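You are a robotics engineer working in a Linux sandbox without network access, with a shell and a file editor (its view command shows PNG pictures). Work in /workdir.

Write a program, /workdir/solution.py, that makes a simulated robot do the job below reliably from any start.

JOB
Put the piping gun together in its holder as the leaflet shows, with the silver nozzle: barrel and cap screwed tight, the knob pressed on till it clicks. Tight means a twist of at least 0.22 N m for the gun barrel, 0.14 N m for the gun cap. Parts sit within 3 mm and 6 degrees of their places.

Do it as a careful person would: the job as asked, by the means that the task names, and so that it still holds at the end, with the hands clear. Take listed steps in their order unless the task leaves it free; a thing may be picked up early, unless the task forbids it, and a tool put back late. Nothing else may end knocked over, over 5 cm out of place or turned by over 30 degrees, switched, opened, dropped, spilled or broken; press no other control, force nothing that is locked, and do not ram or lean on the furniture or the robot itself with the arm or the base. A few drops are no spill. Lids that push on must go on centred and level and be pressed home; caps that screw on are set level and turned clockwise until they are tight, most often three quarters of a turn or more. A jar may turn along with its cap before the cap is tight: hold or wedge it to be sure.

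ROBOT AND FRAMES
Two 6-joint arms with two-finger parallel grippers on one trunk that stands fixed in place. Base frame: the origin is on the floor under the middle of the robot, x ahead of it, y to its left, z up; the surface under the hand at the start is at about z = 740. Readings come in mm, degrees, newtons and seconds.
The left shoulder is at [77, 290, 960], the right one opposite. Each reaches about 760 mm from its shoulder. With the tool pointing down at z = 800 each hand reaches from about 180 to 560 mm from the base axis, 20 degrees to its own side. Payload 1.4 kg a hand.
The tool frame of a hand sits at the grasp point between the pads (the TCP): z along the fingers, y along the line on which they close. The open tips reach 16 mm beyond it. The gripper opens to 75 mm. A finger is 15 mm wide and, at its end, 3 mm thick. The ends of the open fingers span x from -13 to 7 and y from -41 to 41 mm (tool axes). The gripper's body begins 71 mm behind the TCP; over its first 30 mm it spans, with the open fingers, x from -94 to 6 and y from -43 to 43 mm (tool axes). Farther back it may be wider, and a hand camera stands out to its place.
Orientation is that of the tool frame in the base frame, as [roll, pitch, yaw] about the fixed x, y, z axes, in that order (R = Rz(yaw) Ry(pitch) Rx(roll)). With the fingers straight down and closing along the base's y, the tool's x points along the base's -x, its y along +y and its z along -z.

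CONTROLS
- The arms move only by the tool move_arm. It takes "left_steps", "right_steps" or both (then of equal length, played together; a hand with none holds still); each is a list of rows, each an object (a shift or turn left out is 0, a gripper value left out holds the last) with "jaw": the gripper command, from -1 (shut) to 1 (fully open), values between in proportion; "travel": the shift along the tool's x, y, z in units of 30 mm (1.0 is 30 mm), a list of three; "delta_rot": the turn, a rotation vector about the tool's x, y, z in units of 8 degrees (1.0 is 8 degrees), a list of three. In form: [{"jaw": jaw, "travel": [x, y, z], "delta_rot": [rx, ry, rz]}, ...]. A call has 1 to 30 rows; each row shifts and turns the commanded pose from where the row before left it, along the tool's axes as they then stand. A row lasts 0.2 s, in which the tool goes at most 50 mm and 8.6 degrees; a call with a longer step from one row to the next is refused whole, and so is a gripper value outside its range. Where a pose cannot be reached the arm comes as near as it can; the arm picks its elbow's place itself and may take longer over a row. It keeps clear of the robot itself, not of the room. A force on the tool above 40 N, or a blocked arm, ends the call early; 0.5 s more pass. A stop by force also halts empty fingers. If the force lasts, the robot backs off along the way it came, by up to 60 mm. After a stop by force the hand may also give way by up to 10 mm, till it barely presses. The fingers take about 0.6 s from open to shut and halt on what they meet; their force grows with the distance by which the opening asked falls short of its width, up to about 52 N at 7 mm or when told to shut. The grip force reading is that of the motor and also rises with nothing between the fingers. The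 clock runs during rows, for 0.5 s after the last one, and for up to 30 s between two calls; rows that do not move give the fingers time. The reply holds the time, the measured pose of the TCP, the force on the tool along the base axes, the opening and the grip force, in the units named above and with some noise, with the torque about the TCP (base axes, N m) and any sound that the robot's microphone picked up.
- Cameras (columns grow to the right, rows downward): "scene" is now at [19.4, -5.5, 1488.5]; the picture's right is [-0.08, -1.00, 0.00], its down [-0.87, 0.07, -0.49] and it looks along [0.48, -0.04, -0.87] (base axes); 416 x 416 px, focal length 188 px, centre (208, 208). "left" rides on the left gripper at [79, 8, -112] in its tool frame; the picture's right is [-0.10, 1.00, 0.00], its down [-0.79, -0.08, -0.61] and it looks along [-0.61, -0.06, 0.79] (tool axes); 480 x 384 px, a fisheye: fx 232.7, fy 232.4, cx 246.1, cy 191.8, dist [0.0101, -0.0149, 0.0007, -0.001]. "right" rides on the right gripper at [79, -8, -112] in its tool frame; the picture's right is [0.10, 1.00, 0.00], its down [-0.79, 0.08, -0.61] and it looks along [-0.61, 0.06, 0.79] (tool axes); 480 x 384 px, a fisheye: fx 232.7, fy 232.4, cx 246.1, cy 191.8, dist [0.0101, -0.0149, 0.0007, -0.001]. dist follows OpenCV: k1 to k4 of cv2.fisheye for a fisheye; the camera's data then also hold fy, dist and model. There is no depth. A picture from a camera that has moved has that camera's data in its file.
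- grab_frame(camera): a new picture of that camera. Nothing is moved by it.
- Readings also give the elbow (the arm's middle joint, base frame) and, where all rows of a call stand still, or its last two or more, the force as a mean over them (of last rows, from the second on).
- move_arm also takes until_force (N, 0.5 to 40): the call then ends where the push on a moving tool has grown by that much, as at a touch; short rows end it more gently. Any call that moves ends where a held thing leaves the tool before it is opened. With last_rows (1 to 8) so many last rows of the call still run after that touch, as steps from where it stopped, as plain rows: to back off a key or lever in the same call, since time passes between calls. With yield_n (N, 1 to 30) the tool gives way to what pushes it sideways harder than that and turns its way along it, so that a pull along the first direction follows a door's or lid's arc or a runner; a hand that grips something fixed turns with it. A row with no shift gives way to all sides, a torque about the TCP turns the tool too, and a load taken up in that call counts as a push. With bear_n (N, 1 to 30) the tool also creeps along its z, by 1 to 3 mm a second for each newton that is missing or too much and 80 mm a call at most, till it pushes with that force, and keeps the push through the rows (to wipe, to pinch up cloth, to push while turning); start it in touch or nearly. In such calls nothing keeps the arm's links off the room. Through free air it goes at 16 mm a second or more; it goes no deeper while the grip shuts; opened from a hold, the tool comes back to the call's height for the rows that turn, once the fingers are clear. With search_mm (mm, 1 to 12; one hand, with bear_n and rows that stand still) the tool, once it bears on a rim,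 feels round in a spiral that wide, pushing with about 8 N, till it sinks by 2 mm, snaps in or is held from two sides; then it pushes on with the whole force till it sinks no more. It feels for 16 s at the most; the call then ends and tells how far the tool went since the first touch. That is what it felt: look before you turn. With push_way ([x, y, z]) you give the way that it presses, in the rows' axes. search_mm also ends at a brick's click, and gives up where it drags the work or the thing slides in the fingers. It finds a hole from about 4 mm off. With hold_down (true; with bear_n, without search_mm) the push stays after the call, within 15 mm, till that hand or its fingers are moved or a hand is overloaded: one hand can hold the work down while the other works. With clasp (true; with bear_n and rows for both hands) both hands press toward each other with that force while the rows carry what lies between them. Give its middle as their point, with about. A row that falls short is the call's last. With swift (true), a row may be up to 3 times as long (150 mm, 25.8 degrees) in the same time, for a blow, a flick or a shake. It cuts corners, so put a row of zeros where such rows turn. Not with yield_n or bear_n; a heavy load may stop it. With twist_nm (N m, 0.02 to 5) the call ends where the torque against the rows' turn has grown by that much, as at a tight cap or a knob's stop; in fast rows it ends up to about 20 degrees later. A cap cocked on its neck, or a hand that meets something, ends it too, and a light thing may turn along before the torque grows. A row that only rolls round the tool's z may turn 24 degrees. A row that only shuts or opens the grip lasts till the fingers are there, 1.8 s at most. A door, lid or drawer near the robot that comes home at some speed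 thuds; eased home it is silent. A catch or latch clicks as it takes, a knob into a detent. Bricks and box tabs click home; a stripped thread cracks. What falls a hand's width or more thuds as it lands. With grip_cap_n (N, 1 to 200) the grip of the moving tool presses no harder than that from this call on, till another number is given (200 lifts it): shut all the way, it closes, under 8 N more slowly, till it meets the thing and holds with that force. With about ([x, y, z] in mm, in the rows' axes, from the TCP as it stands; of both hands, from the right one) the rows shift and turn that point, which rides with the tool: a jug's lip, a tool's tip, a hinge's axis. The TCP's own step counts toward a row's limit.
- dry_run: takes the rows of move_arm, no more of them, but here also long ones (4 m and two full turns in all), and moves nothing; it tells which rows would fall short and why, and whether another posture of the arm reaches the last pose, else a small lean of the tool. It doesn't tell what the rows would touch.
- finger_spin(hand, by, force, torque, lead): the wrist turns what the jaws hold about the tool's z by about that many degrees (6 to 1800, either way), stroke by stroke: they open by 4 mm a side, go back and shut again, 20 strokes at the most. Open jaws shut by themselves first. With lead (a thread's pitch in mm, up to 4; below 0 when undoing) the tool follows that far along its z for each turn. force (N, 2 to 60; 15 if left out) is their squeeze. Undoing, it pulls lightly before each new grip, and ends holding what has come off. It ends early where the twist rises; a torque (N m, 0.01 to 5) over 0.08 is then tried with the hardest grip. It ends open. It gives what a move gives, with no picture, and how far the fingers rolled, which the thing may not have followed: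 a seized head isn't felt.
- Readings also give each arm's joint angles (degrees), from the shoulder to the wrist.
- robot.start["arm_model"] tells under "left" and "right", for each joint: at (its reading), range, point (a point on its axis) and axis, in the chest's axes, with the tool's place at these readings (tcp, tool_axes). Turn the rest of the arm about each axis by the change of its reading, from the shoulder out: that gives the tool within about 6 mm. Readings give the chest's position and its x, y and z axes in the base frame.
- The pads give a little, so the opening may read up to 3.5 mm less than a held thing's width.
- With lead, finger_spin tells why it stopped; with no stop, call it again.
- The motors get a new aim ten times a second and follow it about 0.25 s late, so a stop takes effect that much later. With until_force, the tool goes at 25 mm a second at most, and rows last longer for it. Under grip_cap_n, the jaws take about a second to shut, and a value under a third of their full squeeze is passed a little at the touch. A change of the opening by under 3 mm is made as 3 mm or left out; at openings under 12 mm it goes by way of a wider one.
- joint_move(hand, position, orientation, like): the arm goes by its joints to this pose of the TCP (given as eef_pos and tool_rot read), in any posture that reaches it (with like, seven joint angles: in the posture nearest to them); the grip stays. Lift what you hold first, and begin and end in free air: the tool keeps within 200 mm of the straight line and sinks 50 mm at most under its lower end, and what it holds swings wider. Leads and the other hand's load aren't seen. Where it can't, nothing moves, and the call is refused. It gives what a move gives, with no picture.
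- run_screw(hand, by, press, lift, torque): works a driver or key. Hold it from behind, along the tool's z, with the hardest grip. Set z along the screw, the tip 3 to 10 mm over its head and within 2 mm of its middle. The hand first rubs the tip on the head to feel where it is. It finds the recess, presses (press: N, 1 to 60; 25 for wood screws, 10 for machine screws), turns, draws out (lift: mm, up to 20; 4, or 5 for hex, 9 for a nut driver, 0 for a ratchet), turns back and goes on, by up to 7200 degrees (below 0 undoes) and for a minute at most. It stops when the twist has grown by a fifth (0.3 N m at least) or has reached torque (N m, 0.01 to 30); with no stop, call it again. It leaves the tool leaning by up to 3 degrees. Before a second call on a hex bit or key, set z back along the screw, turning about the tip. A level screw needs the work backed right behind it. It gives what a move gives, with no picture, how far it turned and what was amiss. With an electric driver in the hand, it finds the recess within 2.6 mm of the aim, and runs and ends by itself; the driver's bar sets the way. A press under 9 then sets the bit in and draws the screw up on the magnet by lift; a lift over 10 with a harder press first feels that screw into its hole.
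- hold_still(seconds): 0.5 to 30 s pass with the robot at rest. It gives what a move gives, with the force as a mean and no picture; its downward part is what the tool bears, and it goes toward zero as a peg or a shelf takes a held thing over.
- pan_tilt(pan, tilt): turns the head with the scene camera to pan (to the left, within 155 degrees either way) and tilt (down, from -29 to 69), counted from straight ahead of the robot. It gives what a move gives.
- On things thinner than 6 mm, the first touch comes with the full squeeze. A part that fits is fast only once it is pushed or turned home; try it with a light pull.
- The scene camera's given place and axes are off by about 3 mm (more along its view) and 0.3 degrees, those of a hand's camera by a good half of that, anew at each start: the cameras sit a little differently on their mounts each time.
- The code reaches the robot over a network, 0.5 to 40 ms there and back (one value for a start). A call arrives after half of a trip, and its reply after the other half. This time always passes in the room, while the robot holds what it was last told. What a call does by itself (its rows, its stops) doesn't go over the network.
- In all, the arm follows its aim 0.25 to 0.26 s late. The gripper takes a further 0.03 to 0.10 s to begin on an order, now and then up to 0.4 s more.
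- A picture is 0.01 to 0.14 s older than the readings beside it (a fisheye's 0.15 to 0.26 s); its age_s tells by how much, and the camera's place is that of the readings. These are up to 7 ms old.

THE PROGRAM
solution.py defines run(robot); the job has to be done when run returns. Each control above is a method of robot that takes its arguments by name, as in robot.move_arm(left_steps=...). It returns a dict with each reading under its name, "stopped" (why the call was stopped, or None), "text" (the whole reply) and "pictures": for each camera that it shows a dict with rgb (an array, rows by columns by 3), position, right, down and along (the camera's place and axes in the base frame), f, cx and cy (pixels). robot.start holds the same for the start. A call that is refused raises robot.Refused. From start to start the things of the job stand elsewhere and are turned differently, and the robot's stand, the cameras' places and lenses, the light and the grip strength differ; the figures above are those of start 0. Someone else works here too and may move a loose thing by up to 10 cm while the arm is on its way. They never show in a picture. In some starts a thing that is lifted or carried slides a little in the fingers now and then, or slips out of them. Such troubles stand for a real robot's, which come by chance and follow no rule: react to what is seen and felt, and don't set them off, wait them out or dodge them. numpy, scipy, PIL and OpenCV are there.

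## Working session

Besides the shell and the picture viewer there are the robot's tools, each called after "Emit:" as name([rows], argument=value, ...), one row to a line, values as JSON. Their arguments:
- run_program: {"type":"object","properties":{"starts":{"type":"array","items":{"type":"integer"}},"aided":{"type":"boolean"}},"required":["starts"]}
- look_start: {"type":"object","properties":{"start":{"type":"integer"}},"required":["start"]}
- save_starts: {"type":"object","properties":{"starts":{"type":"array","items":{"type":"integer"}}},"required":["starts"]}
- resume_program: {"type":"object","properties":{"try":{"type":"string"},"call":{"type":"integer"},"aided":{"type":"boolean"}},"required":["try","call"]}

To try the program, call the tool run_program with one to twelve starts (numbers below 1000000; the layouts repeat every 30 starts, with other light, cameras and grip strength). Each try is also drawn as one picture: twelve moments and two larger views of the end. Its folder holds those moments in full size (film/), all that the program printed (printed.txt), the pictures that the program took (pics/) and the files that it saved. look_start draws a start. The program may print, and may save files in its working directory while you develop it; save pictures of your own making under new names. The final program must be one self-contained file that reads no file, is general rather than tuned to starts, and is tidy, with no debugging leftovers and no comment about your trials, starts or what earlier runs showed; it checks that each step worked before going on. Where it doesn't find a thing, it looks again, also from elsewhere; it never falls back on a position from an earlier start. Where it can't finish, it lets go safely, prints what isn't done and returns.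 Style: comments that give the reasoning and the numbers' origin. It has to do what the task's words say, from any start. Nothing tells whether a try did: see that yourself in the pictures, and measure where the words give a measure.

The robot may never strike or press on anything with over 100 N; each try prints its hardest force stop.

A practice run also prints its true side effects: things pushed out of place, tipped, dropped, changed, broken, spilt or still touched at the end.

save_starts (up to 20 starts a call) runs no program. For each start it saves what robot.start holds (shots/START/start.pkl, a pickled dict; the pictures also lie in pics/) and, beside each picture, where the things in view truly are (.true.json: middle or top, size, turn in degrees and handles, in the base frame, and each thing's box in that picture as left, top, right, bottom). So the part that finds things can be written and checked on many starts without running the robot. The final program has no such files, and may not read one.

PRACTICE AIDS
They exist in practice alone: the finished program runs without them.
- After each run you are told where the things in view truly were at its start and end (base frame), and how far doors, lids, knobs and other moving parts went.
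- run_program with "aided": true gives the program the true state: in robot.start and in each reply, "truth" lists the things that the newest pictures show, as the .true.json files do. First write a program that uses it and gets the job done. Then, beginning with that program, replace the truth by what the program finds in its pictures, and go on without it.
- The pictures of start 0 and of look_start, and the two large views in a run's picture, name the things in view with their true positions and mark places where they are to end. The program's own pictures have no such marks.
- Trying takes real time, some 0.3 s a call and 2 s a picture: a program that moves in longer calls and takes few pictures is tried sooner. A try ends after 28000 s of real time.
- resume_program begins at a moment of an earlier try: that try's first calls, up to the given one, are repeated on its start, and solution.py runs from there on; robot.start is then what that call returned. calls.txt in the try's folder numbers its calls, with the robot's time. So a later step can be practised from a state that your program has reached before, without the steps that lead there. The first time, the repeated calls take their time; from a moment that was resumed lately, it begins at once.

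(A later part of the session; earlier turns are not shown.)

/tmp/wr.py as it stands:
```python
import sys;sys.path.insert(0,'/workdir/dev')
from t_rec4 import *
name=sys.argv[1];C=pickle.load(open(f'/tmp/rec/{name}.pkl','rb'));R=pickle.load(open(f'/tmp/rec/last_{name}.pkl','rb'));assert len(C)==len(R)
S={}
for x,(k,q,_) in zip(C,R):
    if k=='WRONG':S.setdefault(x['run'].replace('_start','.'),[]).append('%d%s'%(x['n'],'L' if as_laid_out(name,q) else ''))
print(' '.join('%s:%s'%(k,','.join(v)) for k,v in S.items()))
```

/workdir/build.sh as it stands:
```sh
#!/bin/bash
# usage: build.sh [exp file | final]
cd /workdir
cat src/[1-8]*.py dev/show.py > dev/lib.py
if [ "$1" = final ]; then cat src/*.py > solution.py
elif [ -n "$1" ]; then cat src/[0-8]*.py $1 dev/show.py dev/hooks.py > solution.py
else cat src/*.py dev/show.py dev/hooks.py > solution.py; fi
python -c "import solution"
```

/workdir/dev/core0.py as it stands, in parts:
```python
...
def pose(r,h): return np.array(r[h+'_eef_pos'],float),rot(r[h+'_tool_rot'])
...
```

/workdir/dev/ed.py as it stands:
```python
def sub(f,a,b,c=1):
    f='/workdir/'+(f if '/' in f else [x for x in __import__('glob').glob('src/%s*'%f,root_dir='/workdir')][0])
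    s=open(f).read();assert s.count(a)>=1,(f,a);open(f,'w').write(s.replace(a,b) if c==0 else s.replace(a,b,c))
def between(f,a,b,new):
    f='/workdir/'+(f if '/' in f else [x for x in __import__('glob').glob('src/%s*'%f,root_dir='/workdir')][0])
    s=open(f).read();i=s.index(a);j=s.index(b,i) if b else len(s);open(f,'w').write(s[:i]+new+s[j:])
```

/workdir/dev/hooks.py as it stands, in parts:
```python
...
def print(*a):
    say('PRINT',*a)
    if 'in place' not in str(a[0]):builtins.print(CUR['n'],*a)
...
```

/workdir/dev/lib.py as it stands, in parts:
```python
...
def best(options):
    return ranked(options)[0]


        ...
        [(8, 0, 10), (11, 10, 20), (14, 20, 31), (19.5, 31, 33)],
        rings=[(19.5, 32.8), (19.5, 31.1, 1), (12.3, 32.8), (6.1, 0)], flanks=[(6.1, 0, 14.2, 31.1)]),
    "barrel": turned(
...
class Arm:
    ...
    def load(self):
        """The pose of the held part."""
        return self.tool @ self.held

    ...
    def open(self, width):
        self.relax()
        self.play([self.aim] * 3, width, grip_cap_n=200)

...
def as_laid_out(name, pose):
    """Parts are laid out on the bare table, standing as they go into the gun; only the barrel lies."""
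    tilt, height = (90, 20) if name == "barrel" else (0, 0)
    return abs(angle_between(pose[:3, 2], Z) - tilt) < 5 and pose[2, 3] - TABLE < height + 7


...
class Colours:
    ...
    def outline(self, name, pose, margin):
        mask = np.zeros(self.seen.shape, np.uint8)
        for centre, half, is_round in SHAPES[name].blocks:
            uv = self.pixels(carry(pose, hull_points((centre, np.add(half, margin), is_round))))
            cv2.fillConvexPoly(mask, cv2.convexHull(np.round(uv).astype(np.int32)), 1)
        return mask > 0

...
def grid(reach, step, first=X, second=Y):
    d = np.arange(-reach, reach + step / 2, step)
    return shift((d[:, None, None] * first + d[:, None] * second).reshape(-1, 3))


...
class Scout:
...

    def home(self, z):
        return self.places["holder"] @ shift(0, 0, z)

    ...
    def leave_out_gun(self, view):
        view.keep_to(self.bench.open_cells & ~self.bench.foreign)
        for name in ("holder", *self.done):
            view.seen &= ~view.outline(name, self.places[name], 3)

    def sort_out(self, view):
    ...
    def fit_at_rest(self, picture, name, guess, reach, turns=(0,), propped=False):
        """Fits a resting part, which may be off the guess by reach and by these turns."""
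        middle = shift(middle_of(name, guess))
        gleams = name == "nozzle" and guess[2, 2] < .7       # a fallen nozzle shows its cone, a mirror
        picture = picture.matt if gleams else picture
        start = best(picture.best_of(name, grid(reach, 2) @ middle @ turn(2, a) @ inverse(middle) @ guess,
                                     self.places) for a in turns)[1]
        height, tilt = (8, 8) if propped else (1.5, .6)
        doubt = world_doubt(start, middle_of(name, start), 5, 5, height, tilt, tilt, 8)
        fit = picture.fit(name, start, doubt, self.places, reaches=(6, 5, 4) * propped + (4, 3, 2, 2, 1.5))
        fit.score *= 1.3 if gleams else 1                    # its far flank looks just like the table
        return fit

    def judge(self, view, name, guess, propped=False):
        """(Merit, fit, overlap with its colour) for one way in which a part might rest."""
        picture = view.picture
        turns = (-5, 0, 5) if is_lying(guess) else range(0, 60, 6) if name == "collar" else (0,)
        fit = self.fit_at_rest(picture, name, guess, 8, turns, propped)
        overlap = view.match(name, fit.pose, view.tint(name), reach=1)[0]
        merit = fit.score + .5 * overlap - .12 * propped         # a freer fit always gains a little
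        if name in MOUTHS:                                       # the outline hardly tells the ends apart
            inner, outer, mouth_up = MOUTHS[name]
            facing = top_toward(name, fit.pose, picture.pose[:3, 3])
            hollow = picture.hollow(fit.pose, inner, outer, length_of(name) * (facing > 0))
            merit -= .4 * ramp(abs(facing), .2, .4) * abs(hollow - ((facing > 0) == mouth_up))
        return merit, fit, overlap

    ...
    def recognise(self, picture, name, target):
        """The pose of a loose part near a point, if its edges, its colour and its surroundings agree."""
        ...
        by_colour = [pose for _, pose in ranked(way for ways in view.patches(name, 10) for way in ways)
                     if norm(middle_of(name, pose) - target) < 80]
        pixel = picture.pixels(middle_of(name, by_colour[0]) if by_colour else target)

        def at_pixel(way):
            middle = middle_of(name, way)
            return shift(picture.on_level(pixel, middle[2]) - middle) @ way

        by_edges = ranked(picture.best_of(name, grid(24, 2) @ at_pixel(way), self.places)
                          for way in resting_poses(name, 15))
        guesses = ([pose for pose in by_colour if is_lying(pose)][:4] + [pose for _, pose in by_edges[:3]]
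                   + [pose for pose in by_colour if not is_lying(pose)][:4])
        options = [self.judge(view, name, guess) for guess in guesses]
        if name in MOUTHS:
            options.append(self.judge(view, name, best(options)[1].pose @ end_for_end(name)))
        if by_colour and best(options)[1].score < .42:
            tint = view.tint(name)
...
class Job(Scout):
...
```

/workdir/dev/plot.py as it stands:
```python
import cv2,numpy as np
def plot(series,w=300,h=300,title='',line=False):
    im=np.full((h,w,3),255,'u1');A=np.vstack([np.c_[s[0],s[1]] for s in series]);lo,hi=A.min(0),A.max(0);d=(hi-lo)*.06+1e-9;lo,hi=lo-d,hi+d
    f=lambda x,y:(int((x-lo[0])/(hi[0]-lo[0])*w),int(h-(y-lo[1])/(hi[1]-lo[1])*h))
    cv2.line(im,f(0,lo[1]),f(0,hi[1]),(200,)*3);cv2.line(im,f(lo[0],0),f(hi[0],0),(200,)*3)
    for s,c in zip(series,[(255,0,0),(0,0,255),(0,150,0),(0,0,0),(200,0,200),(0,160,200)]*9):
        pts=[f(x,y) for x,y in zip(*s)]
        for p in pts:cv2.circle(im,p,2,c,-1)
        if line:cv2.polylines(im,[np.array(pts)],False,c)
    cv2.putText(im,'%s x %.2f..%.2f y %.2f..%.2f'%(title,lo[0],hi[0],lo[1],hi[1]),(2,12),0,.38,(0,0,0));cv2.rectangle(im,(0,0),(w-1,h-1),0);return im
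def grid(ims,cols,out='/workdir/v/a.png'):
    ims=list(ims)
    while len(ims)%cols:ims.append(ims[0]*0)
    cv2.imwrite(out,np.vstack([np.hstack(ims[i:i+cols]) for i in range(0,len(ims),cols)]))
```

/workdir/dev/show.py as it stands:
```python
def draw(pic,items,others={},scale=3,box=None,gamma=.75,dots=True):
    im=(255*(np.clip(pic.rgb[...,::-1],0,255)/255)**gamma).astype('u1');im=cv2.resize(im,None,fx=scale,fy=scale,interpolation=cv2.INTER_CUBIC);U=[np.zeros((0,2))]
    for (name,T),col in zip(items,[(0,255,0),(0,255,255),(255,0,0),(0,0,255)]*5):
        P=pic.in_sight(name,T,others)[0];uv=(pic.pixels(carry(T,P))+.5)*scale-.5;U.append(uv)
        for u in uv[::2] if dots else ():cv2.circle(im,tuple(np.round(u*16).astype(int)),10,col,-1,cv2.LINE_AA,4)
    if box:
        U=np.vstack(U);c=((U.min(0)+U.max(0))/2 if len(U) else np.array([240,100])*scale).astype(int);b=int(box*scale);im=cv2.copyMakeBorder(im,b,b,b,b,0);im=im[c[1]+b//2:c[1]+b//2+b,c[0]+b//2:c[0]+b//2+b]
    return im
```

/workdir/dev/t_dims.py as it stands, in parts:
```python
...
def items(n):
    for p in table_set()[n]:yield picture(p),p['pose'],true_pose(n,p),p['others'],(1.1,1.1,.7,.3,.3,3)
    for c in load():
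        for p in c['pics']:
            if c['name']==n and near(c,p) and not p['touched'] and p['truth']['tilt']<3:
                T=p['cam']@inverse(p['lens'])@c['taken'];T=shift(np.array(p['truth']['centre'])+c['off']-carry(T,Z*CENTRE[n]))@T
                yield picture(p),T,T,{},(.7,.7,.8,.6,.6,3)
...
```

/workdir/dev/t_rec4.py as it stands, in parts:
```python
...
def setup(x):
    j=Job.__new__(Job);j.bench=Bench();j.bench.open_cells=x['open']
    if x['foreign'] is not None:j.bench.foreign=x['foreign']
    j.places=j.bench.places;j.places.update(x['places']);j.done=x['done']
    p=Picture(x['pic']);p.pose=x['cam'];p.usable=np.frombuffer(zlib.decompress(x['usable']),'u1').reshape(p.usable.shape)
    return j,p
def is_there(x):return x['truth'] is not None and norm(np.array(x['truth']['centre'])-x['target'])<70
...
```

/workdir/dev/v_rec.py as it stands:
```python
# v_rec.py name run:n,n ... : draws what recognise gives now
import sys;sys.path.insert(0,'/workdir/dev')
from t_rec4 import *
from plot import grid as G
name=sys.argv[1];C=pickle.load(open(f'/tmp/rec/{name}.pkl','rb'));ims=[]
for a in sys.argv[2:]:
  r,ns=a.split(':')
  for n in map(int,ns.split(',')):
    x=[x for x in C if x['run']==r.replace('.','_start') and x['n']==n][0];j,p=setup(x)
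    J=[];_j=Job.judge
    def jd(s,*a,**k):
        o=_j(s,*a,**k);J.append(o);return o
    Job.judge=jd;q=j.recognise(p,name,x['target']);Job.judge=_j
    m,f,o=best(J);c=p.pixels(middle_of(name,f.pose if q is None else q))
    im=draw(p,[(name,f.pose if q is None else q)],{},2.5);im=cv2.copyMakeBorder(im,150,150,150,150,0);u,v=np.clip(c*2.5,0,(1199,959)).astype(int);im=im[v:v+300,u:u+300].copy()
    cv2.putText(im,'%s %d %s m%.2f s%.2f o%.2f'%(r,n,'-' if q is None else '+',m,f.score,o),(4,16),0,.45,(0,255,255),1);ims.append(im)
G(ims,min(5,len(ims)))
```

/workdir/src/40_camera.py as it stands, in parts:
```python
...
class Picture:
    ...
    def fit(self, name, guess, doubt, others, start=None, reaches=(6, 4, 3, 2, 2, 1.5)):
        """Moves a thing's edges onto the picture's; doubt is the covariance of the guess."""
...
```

View /workdir/v/a.png

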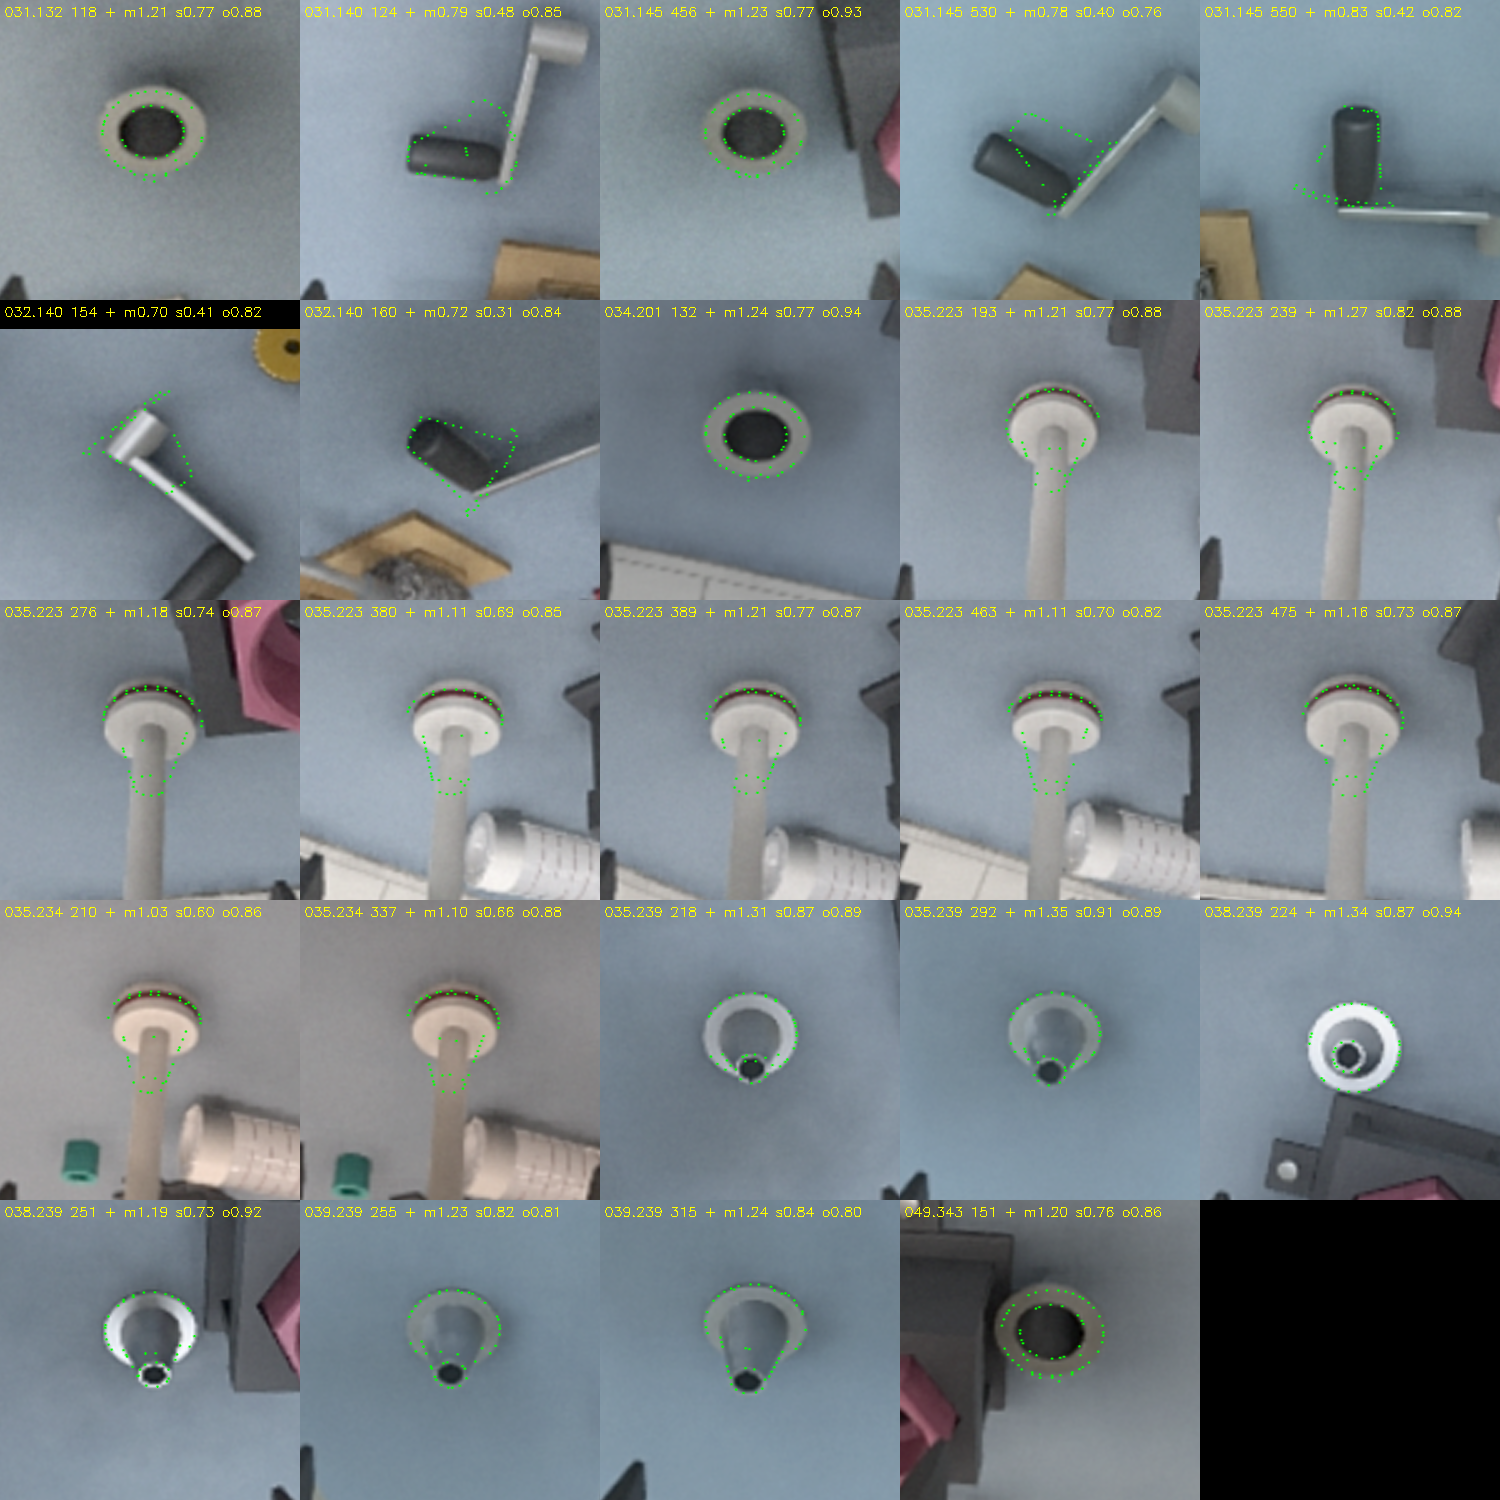

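```bash
cd /workdir && PYTHONPATH=dev python - <<'E' || exit
from ed import *
sub('80','''        fit.score *= 1.3 if gleams else 1                    # its far flank looks just like the table
''','''        fit.score += .07 * gleams                            # its far flank looks just like the table
''')
sub('80','''    def home(self, z):
''','''    def gun(self):
        return {name: self.places[name] for name in ("holder", *self.done)}

    def home(self, z):
''')
sub('80','''        for name in ("holder", *self.done):
            view.seen &= ~view.outline(name, self.places[name], 3)
''','''        for name, pose in self.gun().items():
            view.seen &= ~view.outline(name, pose, 3)
''')
sub('80','''                                     self.places) for a in turns)[1]''','''                                     self.gun()) for a in turns)[1]''')
sub('80','''picture.fit(name, start, doubt, self.places, reaches=(6, 5, 4) * propped''','''picture.fit(name, start, doubt, self.gun(), reaches=(6, 5, 4) * propped''')
sub('80','''grid(24, 2) @ at_pixel(way), self.places)''','''grid(24, 2) @ at_pixel(way), self.gun())''')
sub('30','''        rings=[(19.5, 32.8), (19.5, 31.1, 1), (12.3, 32.8), (6.1, 0)], flanks=[(6.1, 0, 14.2, 31.1)]),''','''        rings=[(19.5, 32.8), (19.5, 31.1, 1), (12.3, 32.8), (14.2, 31.1), (6.1, 0)],
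        flanks=[(6.1, 0, 14.2, 31.1)]),''')
E
./build.sh; python dev/t_rec4.py nozzle -there -odd -q;  python dev/seg.py nozzle;  timeout 450 python dev/t_rec4.py nozzle -q; python /tmp/wr.py nozzle
```

```text
nozzle [('WRONG', 2), ('miss', 4), ('ok', 188)] 0.7s
031.140 68 [ 1. -1. -0.]  136- . . . .
032.67 68 [1. 2. 0.]  134- . . . .
035.239 180 [1. 1. 0.]  . 239(7,113)
036.239 180 [ 1.  1. -0.]  221(24,172) . . .
045.310 68 [ 4.  2. -0.]  . . . . . . . . . . . . . 218- . 234(6,5) . 249- .
049.338 68 [ 3. -1. -0.]  . . . . . . . 192(10,103) . . . . . . . . . . 273(9,111) . . . . . . .
good 185 bad 5 none 4
nozzle [('WRONG', 24), ('miss', 5), ('none', 120), ('ok', 286)] 0.8s
031.140:124 031.145:456,527,530,541,550 032.140:157,160,163 035.239:218,221,239,292,295 036.239:221 038.239:224,227,251,254 039.239:255,258,315,318 049.343:151
```

```bash
cd /workdir && cat > /tmp/mer.py <<'E'
import sys;sys.path.insert(0,'/workdir/dev')
from t_rec4 import *
name='nozzle';C=[x for x in pickle.load(open(f'/tmp/rec/{name}.pkl','rb')) if is_there(x)]
def one(i):
    x=C[i];j,p=setup(x);J=[];_j=Job.judge
    def jd(s,*a,**k):
        o=_j(s,*a,**k);J.append(o);return o
    Job.judge=jd;q=j.recognise(p,name,x['target']);Job.judge=_j
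    up=[o for o in J if o[1].pose[2,2]>.7];ot=[o for o in J if o[1].pose[2,2]<=.7]
    u=best(up) if up else (0,None,0);mu=j.fit_at_rest(p.matt,name,u[1].pose,4).score if up else 0
    return x['run'][:3]+'.'+x['run'][9:],x['n'],x['truth']['tilt'],u[0],u[1].score if up else 0,mu,best(ot)[0] if ot else 0
with Pool(2) as P:R=P.map(one,range(len(C)),1)
U=sorted([r for r in R if r[2]<5],key=lambda r:r[3]-r[6]);O=sorted([r for r in R if r[2]>=5],key=lambda r:r[6]-r[3])
for L in(U,O):
    for r in L[:8]:print('%s:%d tilt %d  up merit %.2f (score %.2f, matt %.2f) other %.2f'%r)
    print()
print('upright: plain',np.percentile([r[4] for r in U],(0,5,50)).round(2).tolist(),'matt',np.percentile([r[5] for r in U],(0,5,50)).round(2).tolist())
print('margin with matt upright',np.sort([r[3]-r[4]+r[5]+.07-r[6] for r in U])[:6].round(2).tolist(),np.sort([r[6]-(r[3]-r[4]+r[5]+.07) for r in O])[:8].round(2).tolist())
E
python /tmp/mer.py
```

```text
049.343:151 tilt 0  up merit 1.06 (score 0.68, matt 0.68) other 1.09
031.145:456 tilt 0  up merit 1.12 (score 0.67, matt 0.74) other 1.12
031.132:118 tilt 0  up merit 1.17 (score 0.76, matt 0.70) other 1.10
049.339:148 tilt 0  up merit 1.00 (score 0.58, matt 0.75) other 0.92
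032.150:160 tilt 0  up merit 1.03 (score 0.56, matt 0.75) other 0.94
034.201:132 tilt 0  up merit 1.23 (score 0.78, matt 0.74) other 1.13
055.321:99 tilt 0  up merit 1.21 (score 0.77, matt 0.77) other 1.10
034.203:99 tilt 0  up merit 1.03 (score 0.60, matt 0.79) other 0.91

036.239:221 tilt 180  up merit 1.22 (score 0.90, matt 0.76) other 0.97
035.239:236 tilt 180  up merit 0.87 (score 0.46, matt 0.32) other 0.94
057.368:298 tilt 67  up merit 0.69 (score 0.30, matt 0.27) other 0.80
036.239:250 tilt 180  up merit 0.82 (score 0.40, matt 0.30) other 0.95
041.234:229 tilt 180  up merit 0.59 (score 0.21, matt 0.21) other 0.75
041.234:262 tilt 180  up merit 0.63 (score 0.22, matt 0.17) other 0.80
037.234:181 tilt 180  up merit 0.60 (score 0.20, matt 0.20) other 0.77
037.234:157 tilt 180  up merit 0.60 (score 0.22, matt 0.20) other 0.80

upright: plain [0.55, 0.6, 0.94] matt [0.19, 0.3, 0.69]
margin with matt upright [-0.01, 0.04, 0.06, 0.06, 0.08, 0.08] [-0.18, 0.07, 0.09, 0.1, 0.11, 0.13, 0.14, 0.15]
```

```bash
cd /workdir && python dev/v_rec.py nozzle 036.239:221 035.239:236,239 049.343:151 031.145:456; LIB=lib_old python dev/t_rec4.py nozzle -there 049_start343 031_start145 036_start239
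```

```text
031.145 432 WRONG [489.   5. 753.] tilt 67 head 131 ([474.0, 21.0, 757.0], 0)
036.239 193 WRONG [331.  63. 752.] tilt 67 head 178 ([326.0, 63.0, 757.0], 180)
036.239 274 WRONG [327.  66. 752.] tilt 67 head 174 ([321.0, 65.0, 757.0], 180)
036.239 307 WRONG [325.  63. 752.] tilt 67 head 151 ([323.0, 64.0, 757.0], 180)
049.343 148 miss ([427.0, -123.0, 757.0], 0)
nozzle [('WRONG', 4), ('miss', 1), ('ok', 18)] 0.6s
```

View /workdir/v/a.png

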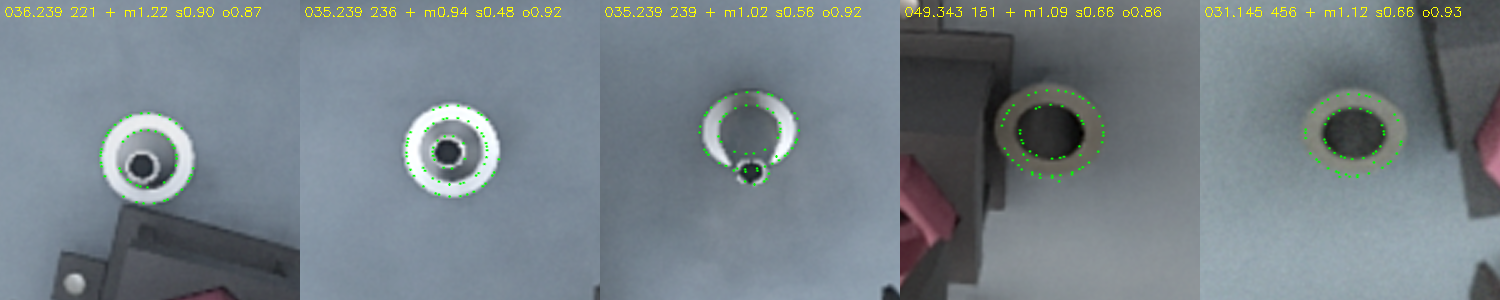

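```bash
cd /workdir && PYTHONPATH=dev python - <<'E' || exit
from ed import *
sub('30','''        rings=[(19.5, 32.8), (19.5, 31.1, 1), (12.3, 32.8), (14.2, 31.1), (6.1, 0)],
        flanks=[(6.1, 0, 14.2, 31.1)]),''','''        rings=[(19.5, 32.8), (19.5, 31.1, 1), (12.3, 32.8), (6.1, 0)], flanks=[(6.1, 0, 14.2, 31.1)]),''')
sub('80','''        merit = fit.score + .5 * overlap - .12 * propped         # a freer fit always gains a little
''','''        merit = fit.score + .5 * overlap - .12 * propped         # a freer fit always gains a little
        merit += .1 * as_laid_out(name, fit.pose)                # by far the likeliest way
''')
E
./build.sh; timeout 450 python dev/t_rec4.py nozzle,cap,sleeve,knob -q; python /tmp/wr.py nozzle
```

```text
nozzle [('WRONG', 20), ('miss', 5), ('none', 120), ('ok', 290)] 0.7s
cap [('WRONG', 4), ('ok', 82)] 0.6s
sleeve [('none', 1), ('ok', 96)] 0.4s
knob [('WRONG', 1), ('miss', 1), ('none', 18), ('ok', 116)] 1.0s
031.140:124 031.145:527,530,541,550 032.140:157,160,163 035.239:218,221,292,295 038.239:224,227,251,254 039.239:255,258,315,318
```

```bash
cd /workdir && (LIB=lib_old python dev/t_rec4.py collar,barrel,plunger -there > /tmp/old.txt; python dev/t_rec4.py collar,barrel,plunger -there > /tmp/new.txt); cat /tmp/old.txt; echo; cat /tmp/new.txt
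```

```text
Still running in the background as job /tmp/bash_jobs.1000/daa9368916ad (pid 17519).
```

```bash
cd /workdir && cut -c1-120 /tmp/old.txt; echo; cut -c1-120 /tmp/new.txt; sed -n '/^\[364 /,/^\[460 /p' runs/057_start371/dbg.txt | cut -c1-200 | grep -v "^.*   \. " | head -70
```

```text
056.359 109 WRONG [446. 172. 764.] tilt 90 head 130 ([396.0, 123.0, 811.0], 0)
056.361 104 miss ([369.0, 31.0, 811.0], 0)
056.361 107 miss ([369.0, 31.0, 811.0], 0)
056.367 51 WRONG [226.   4. 746.] tilt 8 head 26 ([226.0, 4.0, 752.0], 0)
collar [('WRONG', 2), ('miss', 2), ('ok', 144)] 0.9s
031.140 257 miss ([242.0, -157.0, 760.0], 90)
032.153 265 miss ([431.0, 220.0, 778.0], 63)
032.67 275 miss ([444.0, -11.0, 760.0], 90)
034.195 147 miss ([302.0, 1.0, 760.0], 90)
035.212 446 miss ([360.0, 206.0, 760.0], 90)
035.217 228 miss ([597.0, 19.0, 760.0], 90)
045.300 151 miss ([290.0, 85.0, 760.0], 90)
045.307 140 miss ([444.0, -11.0, 760.0], 90)
045.307 143 miss ([444.0, -11.0, 760.0], 90)
047.317 160 miss ([607.0, 133.0, 760.0], 90)
047.317 163 miss ([607.0, 133.0, 760.0], 90)
049.337 276 miss ([444.0, -11.0, 760.0], 90)
049.337 279 miss ([444.0, -11.0, 760.0], 90)
049.337 290 miss ([444.0, -11.0, 760.0], 90)
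049.337 293 miss ([444.0, -11.0, 760.0], 90)
049.342 288 miss ([302.0, 60.0, 760.0], 90)
049.343 251 miss ([602.0, -44.0, 760.0], 90)
barrel [('miss', 17), ('ok', 200)] 3.3s
plunger [('ok', 130)] 0.6s

056.359 109 WRONG [483. 186. 752.] tilt 0 head -137 ([396.0, 123.0, 811.0], 0)
056.361 104 miss ([369.0, 31.0, 811.0], 0)
056.361 107 miss ([369.0, 31.0, 811.0], 0)
collar [('WRONG', 1), ('miss', 2), ('ok', 145)] 0.6s
031.140 257 miss ([242.0, -157.0, 760.0], 90)
032.153 253 miss ([431.0, 220.0, 778.0], 63)
032.153 256 miss ([431.0, 220.0, 778.0], 63)
032.153 265 miss ([431.0, 220.0, 778.0], 63)
032.153 268 miss ([431.0, 220.0, 778.0], 63)
032.153 277 miss ([431.0, 220.0, 778.0], 63)
032.153 288 miss ([431.0, 220.0, 778.0], 63)
032.153 297 miss ([431.0, 220.0, 778.0], 63)
032.153 315 miss ([431.0, 220.0, 778.0], 63)
032.153 329 miss ([431.0, 220.0, 778.0], 63)
032.153 332 miss ([431.0, 220.0, 778.0], 63)
032.153 338 miss ([431.0, 220.0, 778.0], 63)
032.153 349 miss ([431.0, 220.0, 778.0], 63)
032.153 358 miss ([431.0, 220.0, 778.0], 63)
032.153 379 miss ([431.0, 220.0, 778.0], 63)
032.153 382 miss ([431.0, 220.0, 778.0], 63)
032.153 408 miss ([431.0, 220.0, 778.0], 63)
032.153 420 miss ([431.0, 220.0, 778.0], 63)
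032.153 426 miss ([431.0, 220.0, 778.0], 63)
032.153 429 miss ([431.0, 220.0, 778.0], 63)
032.153 455 miss ([431.0, 220.0, 778.0], 63)
032.153 458 miss ([431.0, 220.0, 778.0], 63)
032.153 466 miss ([431.0, 220.0, 778.0], 63)
032.153 475 miss ([431.0, 220.0, 778.0], 63)
032.153 478 miss ([431.0, 220.0, 778.0], 63)
032.153 496 miss ([431.0, 220.0, 778.0], 63)
032.153 499 miss ([431.0, 220.0, 778.0], 63)
032.153 505 miss ([431.0, 220.0, 778.0], 63)
032.153 528 miss ([431.0, 220.0, 778.0], 63)
032.153 531 miss ([431.0, 220.0, 778.0], 63)
032.153 539 miss ([431.0, 220.0, 778.0], 63)
032.153 542 miss ([431.0, 220.0, 778.0], 63)
032.153 566 miss ([431.0, 220.0, 778.0], 63)
032.153 572 miss ([431.0, 220.0, 778.0], 63)
032.153 583 miss ([431.0, 220.0, 778.0], 63)
032.153 592 miss ([431.0, 220.0, 778.0], 63)
032.153 595 miss ([431.0, 220.0, 778.0], 63)
032.153 603 WRONG [446. 222. 761.] tilt 90 head -153 ([431.0, 220.0, 778.0], 63)
032.153 606 miss ([431.0, 220.0, 778.0], 63)
032.153 615 miss ([431.0, 220.0, 778.0], 63)
032.153 642 miss ([431.0, 220.0, 778.0], 63)
032.153 648 miss ([431.0, 220.0, 778.0], 63)
032.153 659 miss ([431.0, 220.0, 778.0], 63)
032.153 662 miss ([431.0, 220.0, 778.0], 63)
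032.153 668 miss ([431.0, 220.0, 778.0], 63)
032.153 679 miss ([431.0, 220.0, 778.0], 63)
032.153 682 miss ([431.0, 220.0, 778.0], 63)
032.153 697 miss ([431.0, 220.0, 778.0], 63)
032.153 700 miss ([431.0, 220.0, 778.0], 63)
032.153 712 WRONG [445. 224. 760.] tilt 90 head -157 ([431.0, 220.0, 778.0], 63)
032.67 275 miss ([444.0, -11.0, 760.0], 90)
033.153 250 miss ([431.0, 220.0, 778.0], 63)
034.195 147 miss ([302.0, 1.0, 760.0], 90)
035.212 446 miss ([360.0, 206.0, 760.0], 90)
035.217 228 miss ([597.0, 19.0, 760.0], 90)
045.300 151 miss ([290.0, 85.0, 760.0], 90)
045.307 140 miss ([444.0, -11.0, 760.0], 90)
045.307 143 miss ([444.0, -11.0, 760.0], 90)
047.317 160 miss ([607.0, 133.0, 760.0], 90)
047.317 163 miss ([607.0, 133.0, 760.0], 90)
049.337 276 miss ([444.0, -11.0, 760.0], 90)
049.337 279 miss ([444.0, -11.0, 760.0], 90)
049.337 290 miss ([444.0, -11.0, 760.0], 90)
049.342 288 miss ([302.0, 60.0, 760.0], 90)
049.343 251 miss ([602.0, -44.0, 760.0], 90)
barrel [('WRONG', 2), ('miss', 63), ('ok', 152)] 2.6s
plunger [('ok', 130)] 0.7s
[364 585]   around 0.94 overlap 0.88
[364 585]   recognise plunger [565.4  46.2 751.3] tilt 95 head 21 truth 
[367 590]   around 0.94 overlap 0.88
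[367 590]   recognise plunger [565.5  47.  751.3] tilt 95 head 22 truth 
[367 590] < inspect True
[367 590] > pick plunger
[370 597]   fit plunger 0.60 d [-0.85  0.57 -2.38  0.55  0.07  0.04] mid [563.5  45.7 752.2] tilt 95.0 
[370 597]   fit plunger 0.60 d [-0.02  2.32 -1.75  0.61  0.07  0.04] mid [563.4  45.7 752.2] tilt 95.0 
[373 599]   fit plunger 0.74 d [-0.15  1.08 -1.38  0.06  0.14 -0.  ] mid [561.9  46.  752.8] tilt 95.2 
[373 599]   fit plunger 0.74 d [-0.15  1.08 -1.38  0.06  0.14 -0.  ] mid [561.9  46.  752.8] tilt 95.2 
[380 607] < pick TROUBLE the fingers have not got the plunger
[380 607] < add TROUBLE the fingers have not got the plunger
[380 607] PRINT Trouble: the fingers have not got the plunger.
[380 607] > recover plunger
[383 610] > add plunger
[383 610] SNAP 
[383 610] > find plunger
[383 610] > survey
[386 618] > inspect plunger
[389 626]   around 1.00 overlap 0.88
[389 626]   recognise plunger [576.9  22.3 751.4] tilt 95 head 32 truth 
[393 640]   around 0.98 overlap 0.84
[393 640]   recognise plunger [577.5  23.6 751.3] tilt 95 head 34 truth 
[393 640] < inspect True
[393 640] > pick plunger
[398 656]   fit plunger 0.77 d [-1.79  1.63 -4.85  1.09  0.07  0.07] mid [573.9  20.6 753.3] tilt 95.2 
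[398 656]   fit plunger 0.78 d [-1.73  2.23 -2.11  1.08  0.06  0.07] mid [573.9  20.5 753.4] tilt 95.2 
[401 658]   fit plunger 0.79 d [-0.38 -0.32 -0.95  0.01  0.02 -0.  ] mid [573.3  19.6 753.6] tilt 95.3 
[401 658]   fit plunger 0.79 d [-0.38 -0.32 -0.95  0.01  0.02 -0.  ] mid [573.3  19.6 753.6] tilt 95.3 
[410 668]   fit plunger 0.51 d [ 0.22 -1.22  0.59 -0.44  0.24 -0.01] mid [570.4  18.3 788.9] tilt 96.2 
[410 668]   fit plunger 0.51 d [ 0.22 -1.22  0.59 -0.44  0.24 -0.01] mid [570.4  18.3 788.9] tilt 96.2 
[410 668]   load plunger moved [-0.1 -0.7  1.  -0.2 -0.  -0.4] 
[410 668] > put_on right
[410 668] > put_down right
[413 673]   fit plunger 0.54 d [ 0.26 -0.96  0.57 -0.05  0.36 -0.01] mid [ 365.5 -193.   792.6] tilt 95.9 
[413 673]   fit plunger 0.55 d [ 0.26 -0.97  0.57 -0.03  0.37 -0.01] mid [ 365.5 -193.   792.6] tilt 95.9 
[413 673]   load plunger moved [0.  0.1 0.1 0.1 0.3 0.2] 
[419 678]   sink plunger right gap 2.94 away 2.89 side 0.82 pitch 28 Fz 3.70
[419 678] > let_go right
[422 682] < put_on TROUBLE the plunger has to be taken anew
[422 682] < add TROUBLE the plunger has to be taken anew
[422 682] PRINT Trouble: the plunger has to be taken anew.
[422 682] > recover plunger
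[425 685] > add plunger
[425 685] SNAP 
[425 685] > find plunger
[425 685] > survey
[428 690] > inspect plunger
[431 696]   around 1.00 overlap 0.91
[431 696]   recognise plunger [ 369.2 -175.1  751.5] tilt 95 head 24 truth 
[434 700]   around 1.00 overlap 0.92
[434 700]   recognise plunger [ 368.6 -174.9  751. ] tilt 95 head 24 truth 
[434 700] < inspect True
[434 700] > pick plunger
[437 707]   fit plunger 0.77 d [-3.79  1.74 -3.36  0.35  0.91 -0.01] mid [ 365.8 -176.3  754.3] tilt 95.7 
[437 707]   fit plunger 0.77 d [-4.61  0.11 -4.13  0.35  0.91 -0.01] mid [ 365.8 -176.3  754.3] tilt 95.7 
[440 709]   fit plunger 0.75 d [-0.13 -0.05 -1.18  0.03 -0.    0.  ] mid [ 364.8 -176.9  754.5] tilt 95.7 
[440 709]   fit plunger 0.75 d [-0.13 -0.05 -1.18  0.03 -0.    0.  ] mid [ 364.8 -176.9  754.5] tilt 95.7 
[446 716]   fit plunger 0.59 d [ 0.93 -0.67  0.22  0.16  0.11  0.  ] mid [ 360.7 -177.9  793.6] tilt 96.7 
[446 716]   fit plunger 0.59 d [ 0.88 -0.64  0.15  0.17  0.08  0.  ] mid [ 360.7 -177.9  793.7] tilt 96.7 
[446 716]   load plunger moved [ 0.5 -0.4  1.   0.1  0.1  0.1] 
[446 716] > put_on right
[446 716] > put_down right
[449 719]   fit plunger 0.64 d [ 0.94 -0.78  0.4   0.15  0.1   0.  ] mid [ 367.4 -294.9  794.3] tilt 95.1 
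[449 719]   fit plunger 0.62 d [ 1.04 -0.78  0.54  0.17  0.2   0.  ] mid [ 367.5 -294.8  794. ] tilt 95.3 
[449 719]   load plunger moved [-0.2 -0.1  0.2 -0.   0.  -0. ] 
[455 724]   sink plunger right gap 1.83 away 0.23 side -0.15 pitch 27 Fz 11.80
[455 724] > let_go right
[458 728] < put_on TROUBLE the plunger has to be taken anew
[458 728] < add TROUBLE the plunger has to be taken anew
```

```bash
cd /workdir && PYTHONPATH=dev python - <<'E' || exit
from ed import *
sub('80','''        merit += .1 * as_laid_out(name, fit.pose)                # by far the likeliest way
''','''        if name == "nozzle" and as_laid_out(name, fit.pose):     # looks like one that lies mouth-on,
            merit += .1                                          # and is by far the likelier
''')
E
./build.sh; python dev/t_rec4.py barrel -there 032_start153 033_start153 | tail -5; python dev/v_rec.py barrel 032.153:253,256,268 045.307:140,143 047.317:160,163 049.337:276,279 049.342:288
```

```text
032.153 265 miss ([431.0, 220.0, 778.0], 63)
barrel [('miss', 1), ('ok', 92)] 3.2s
```

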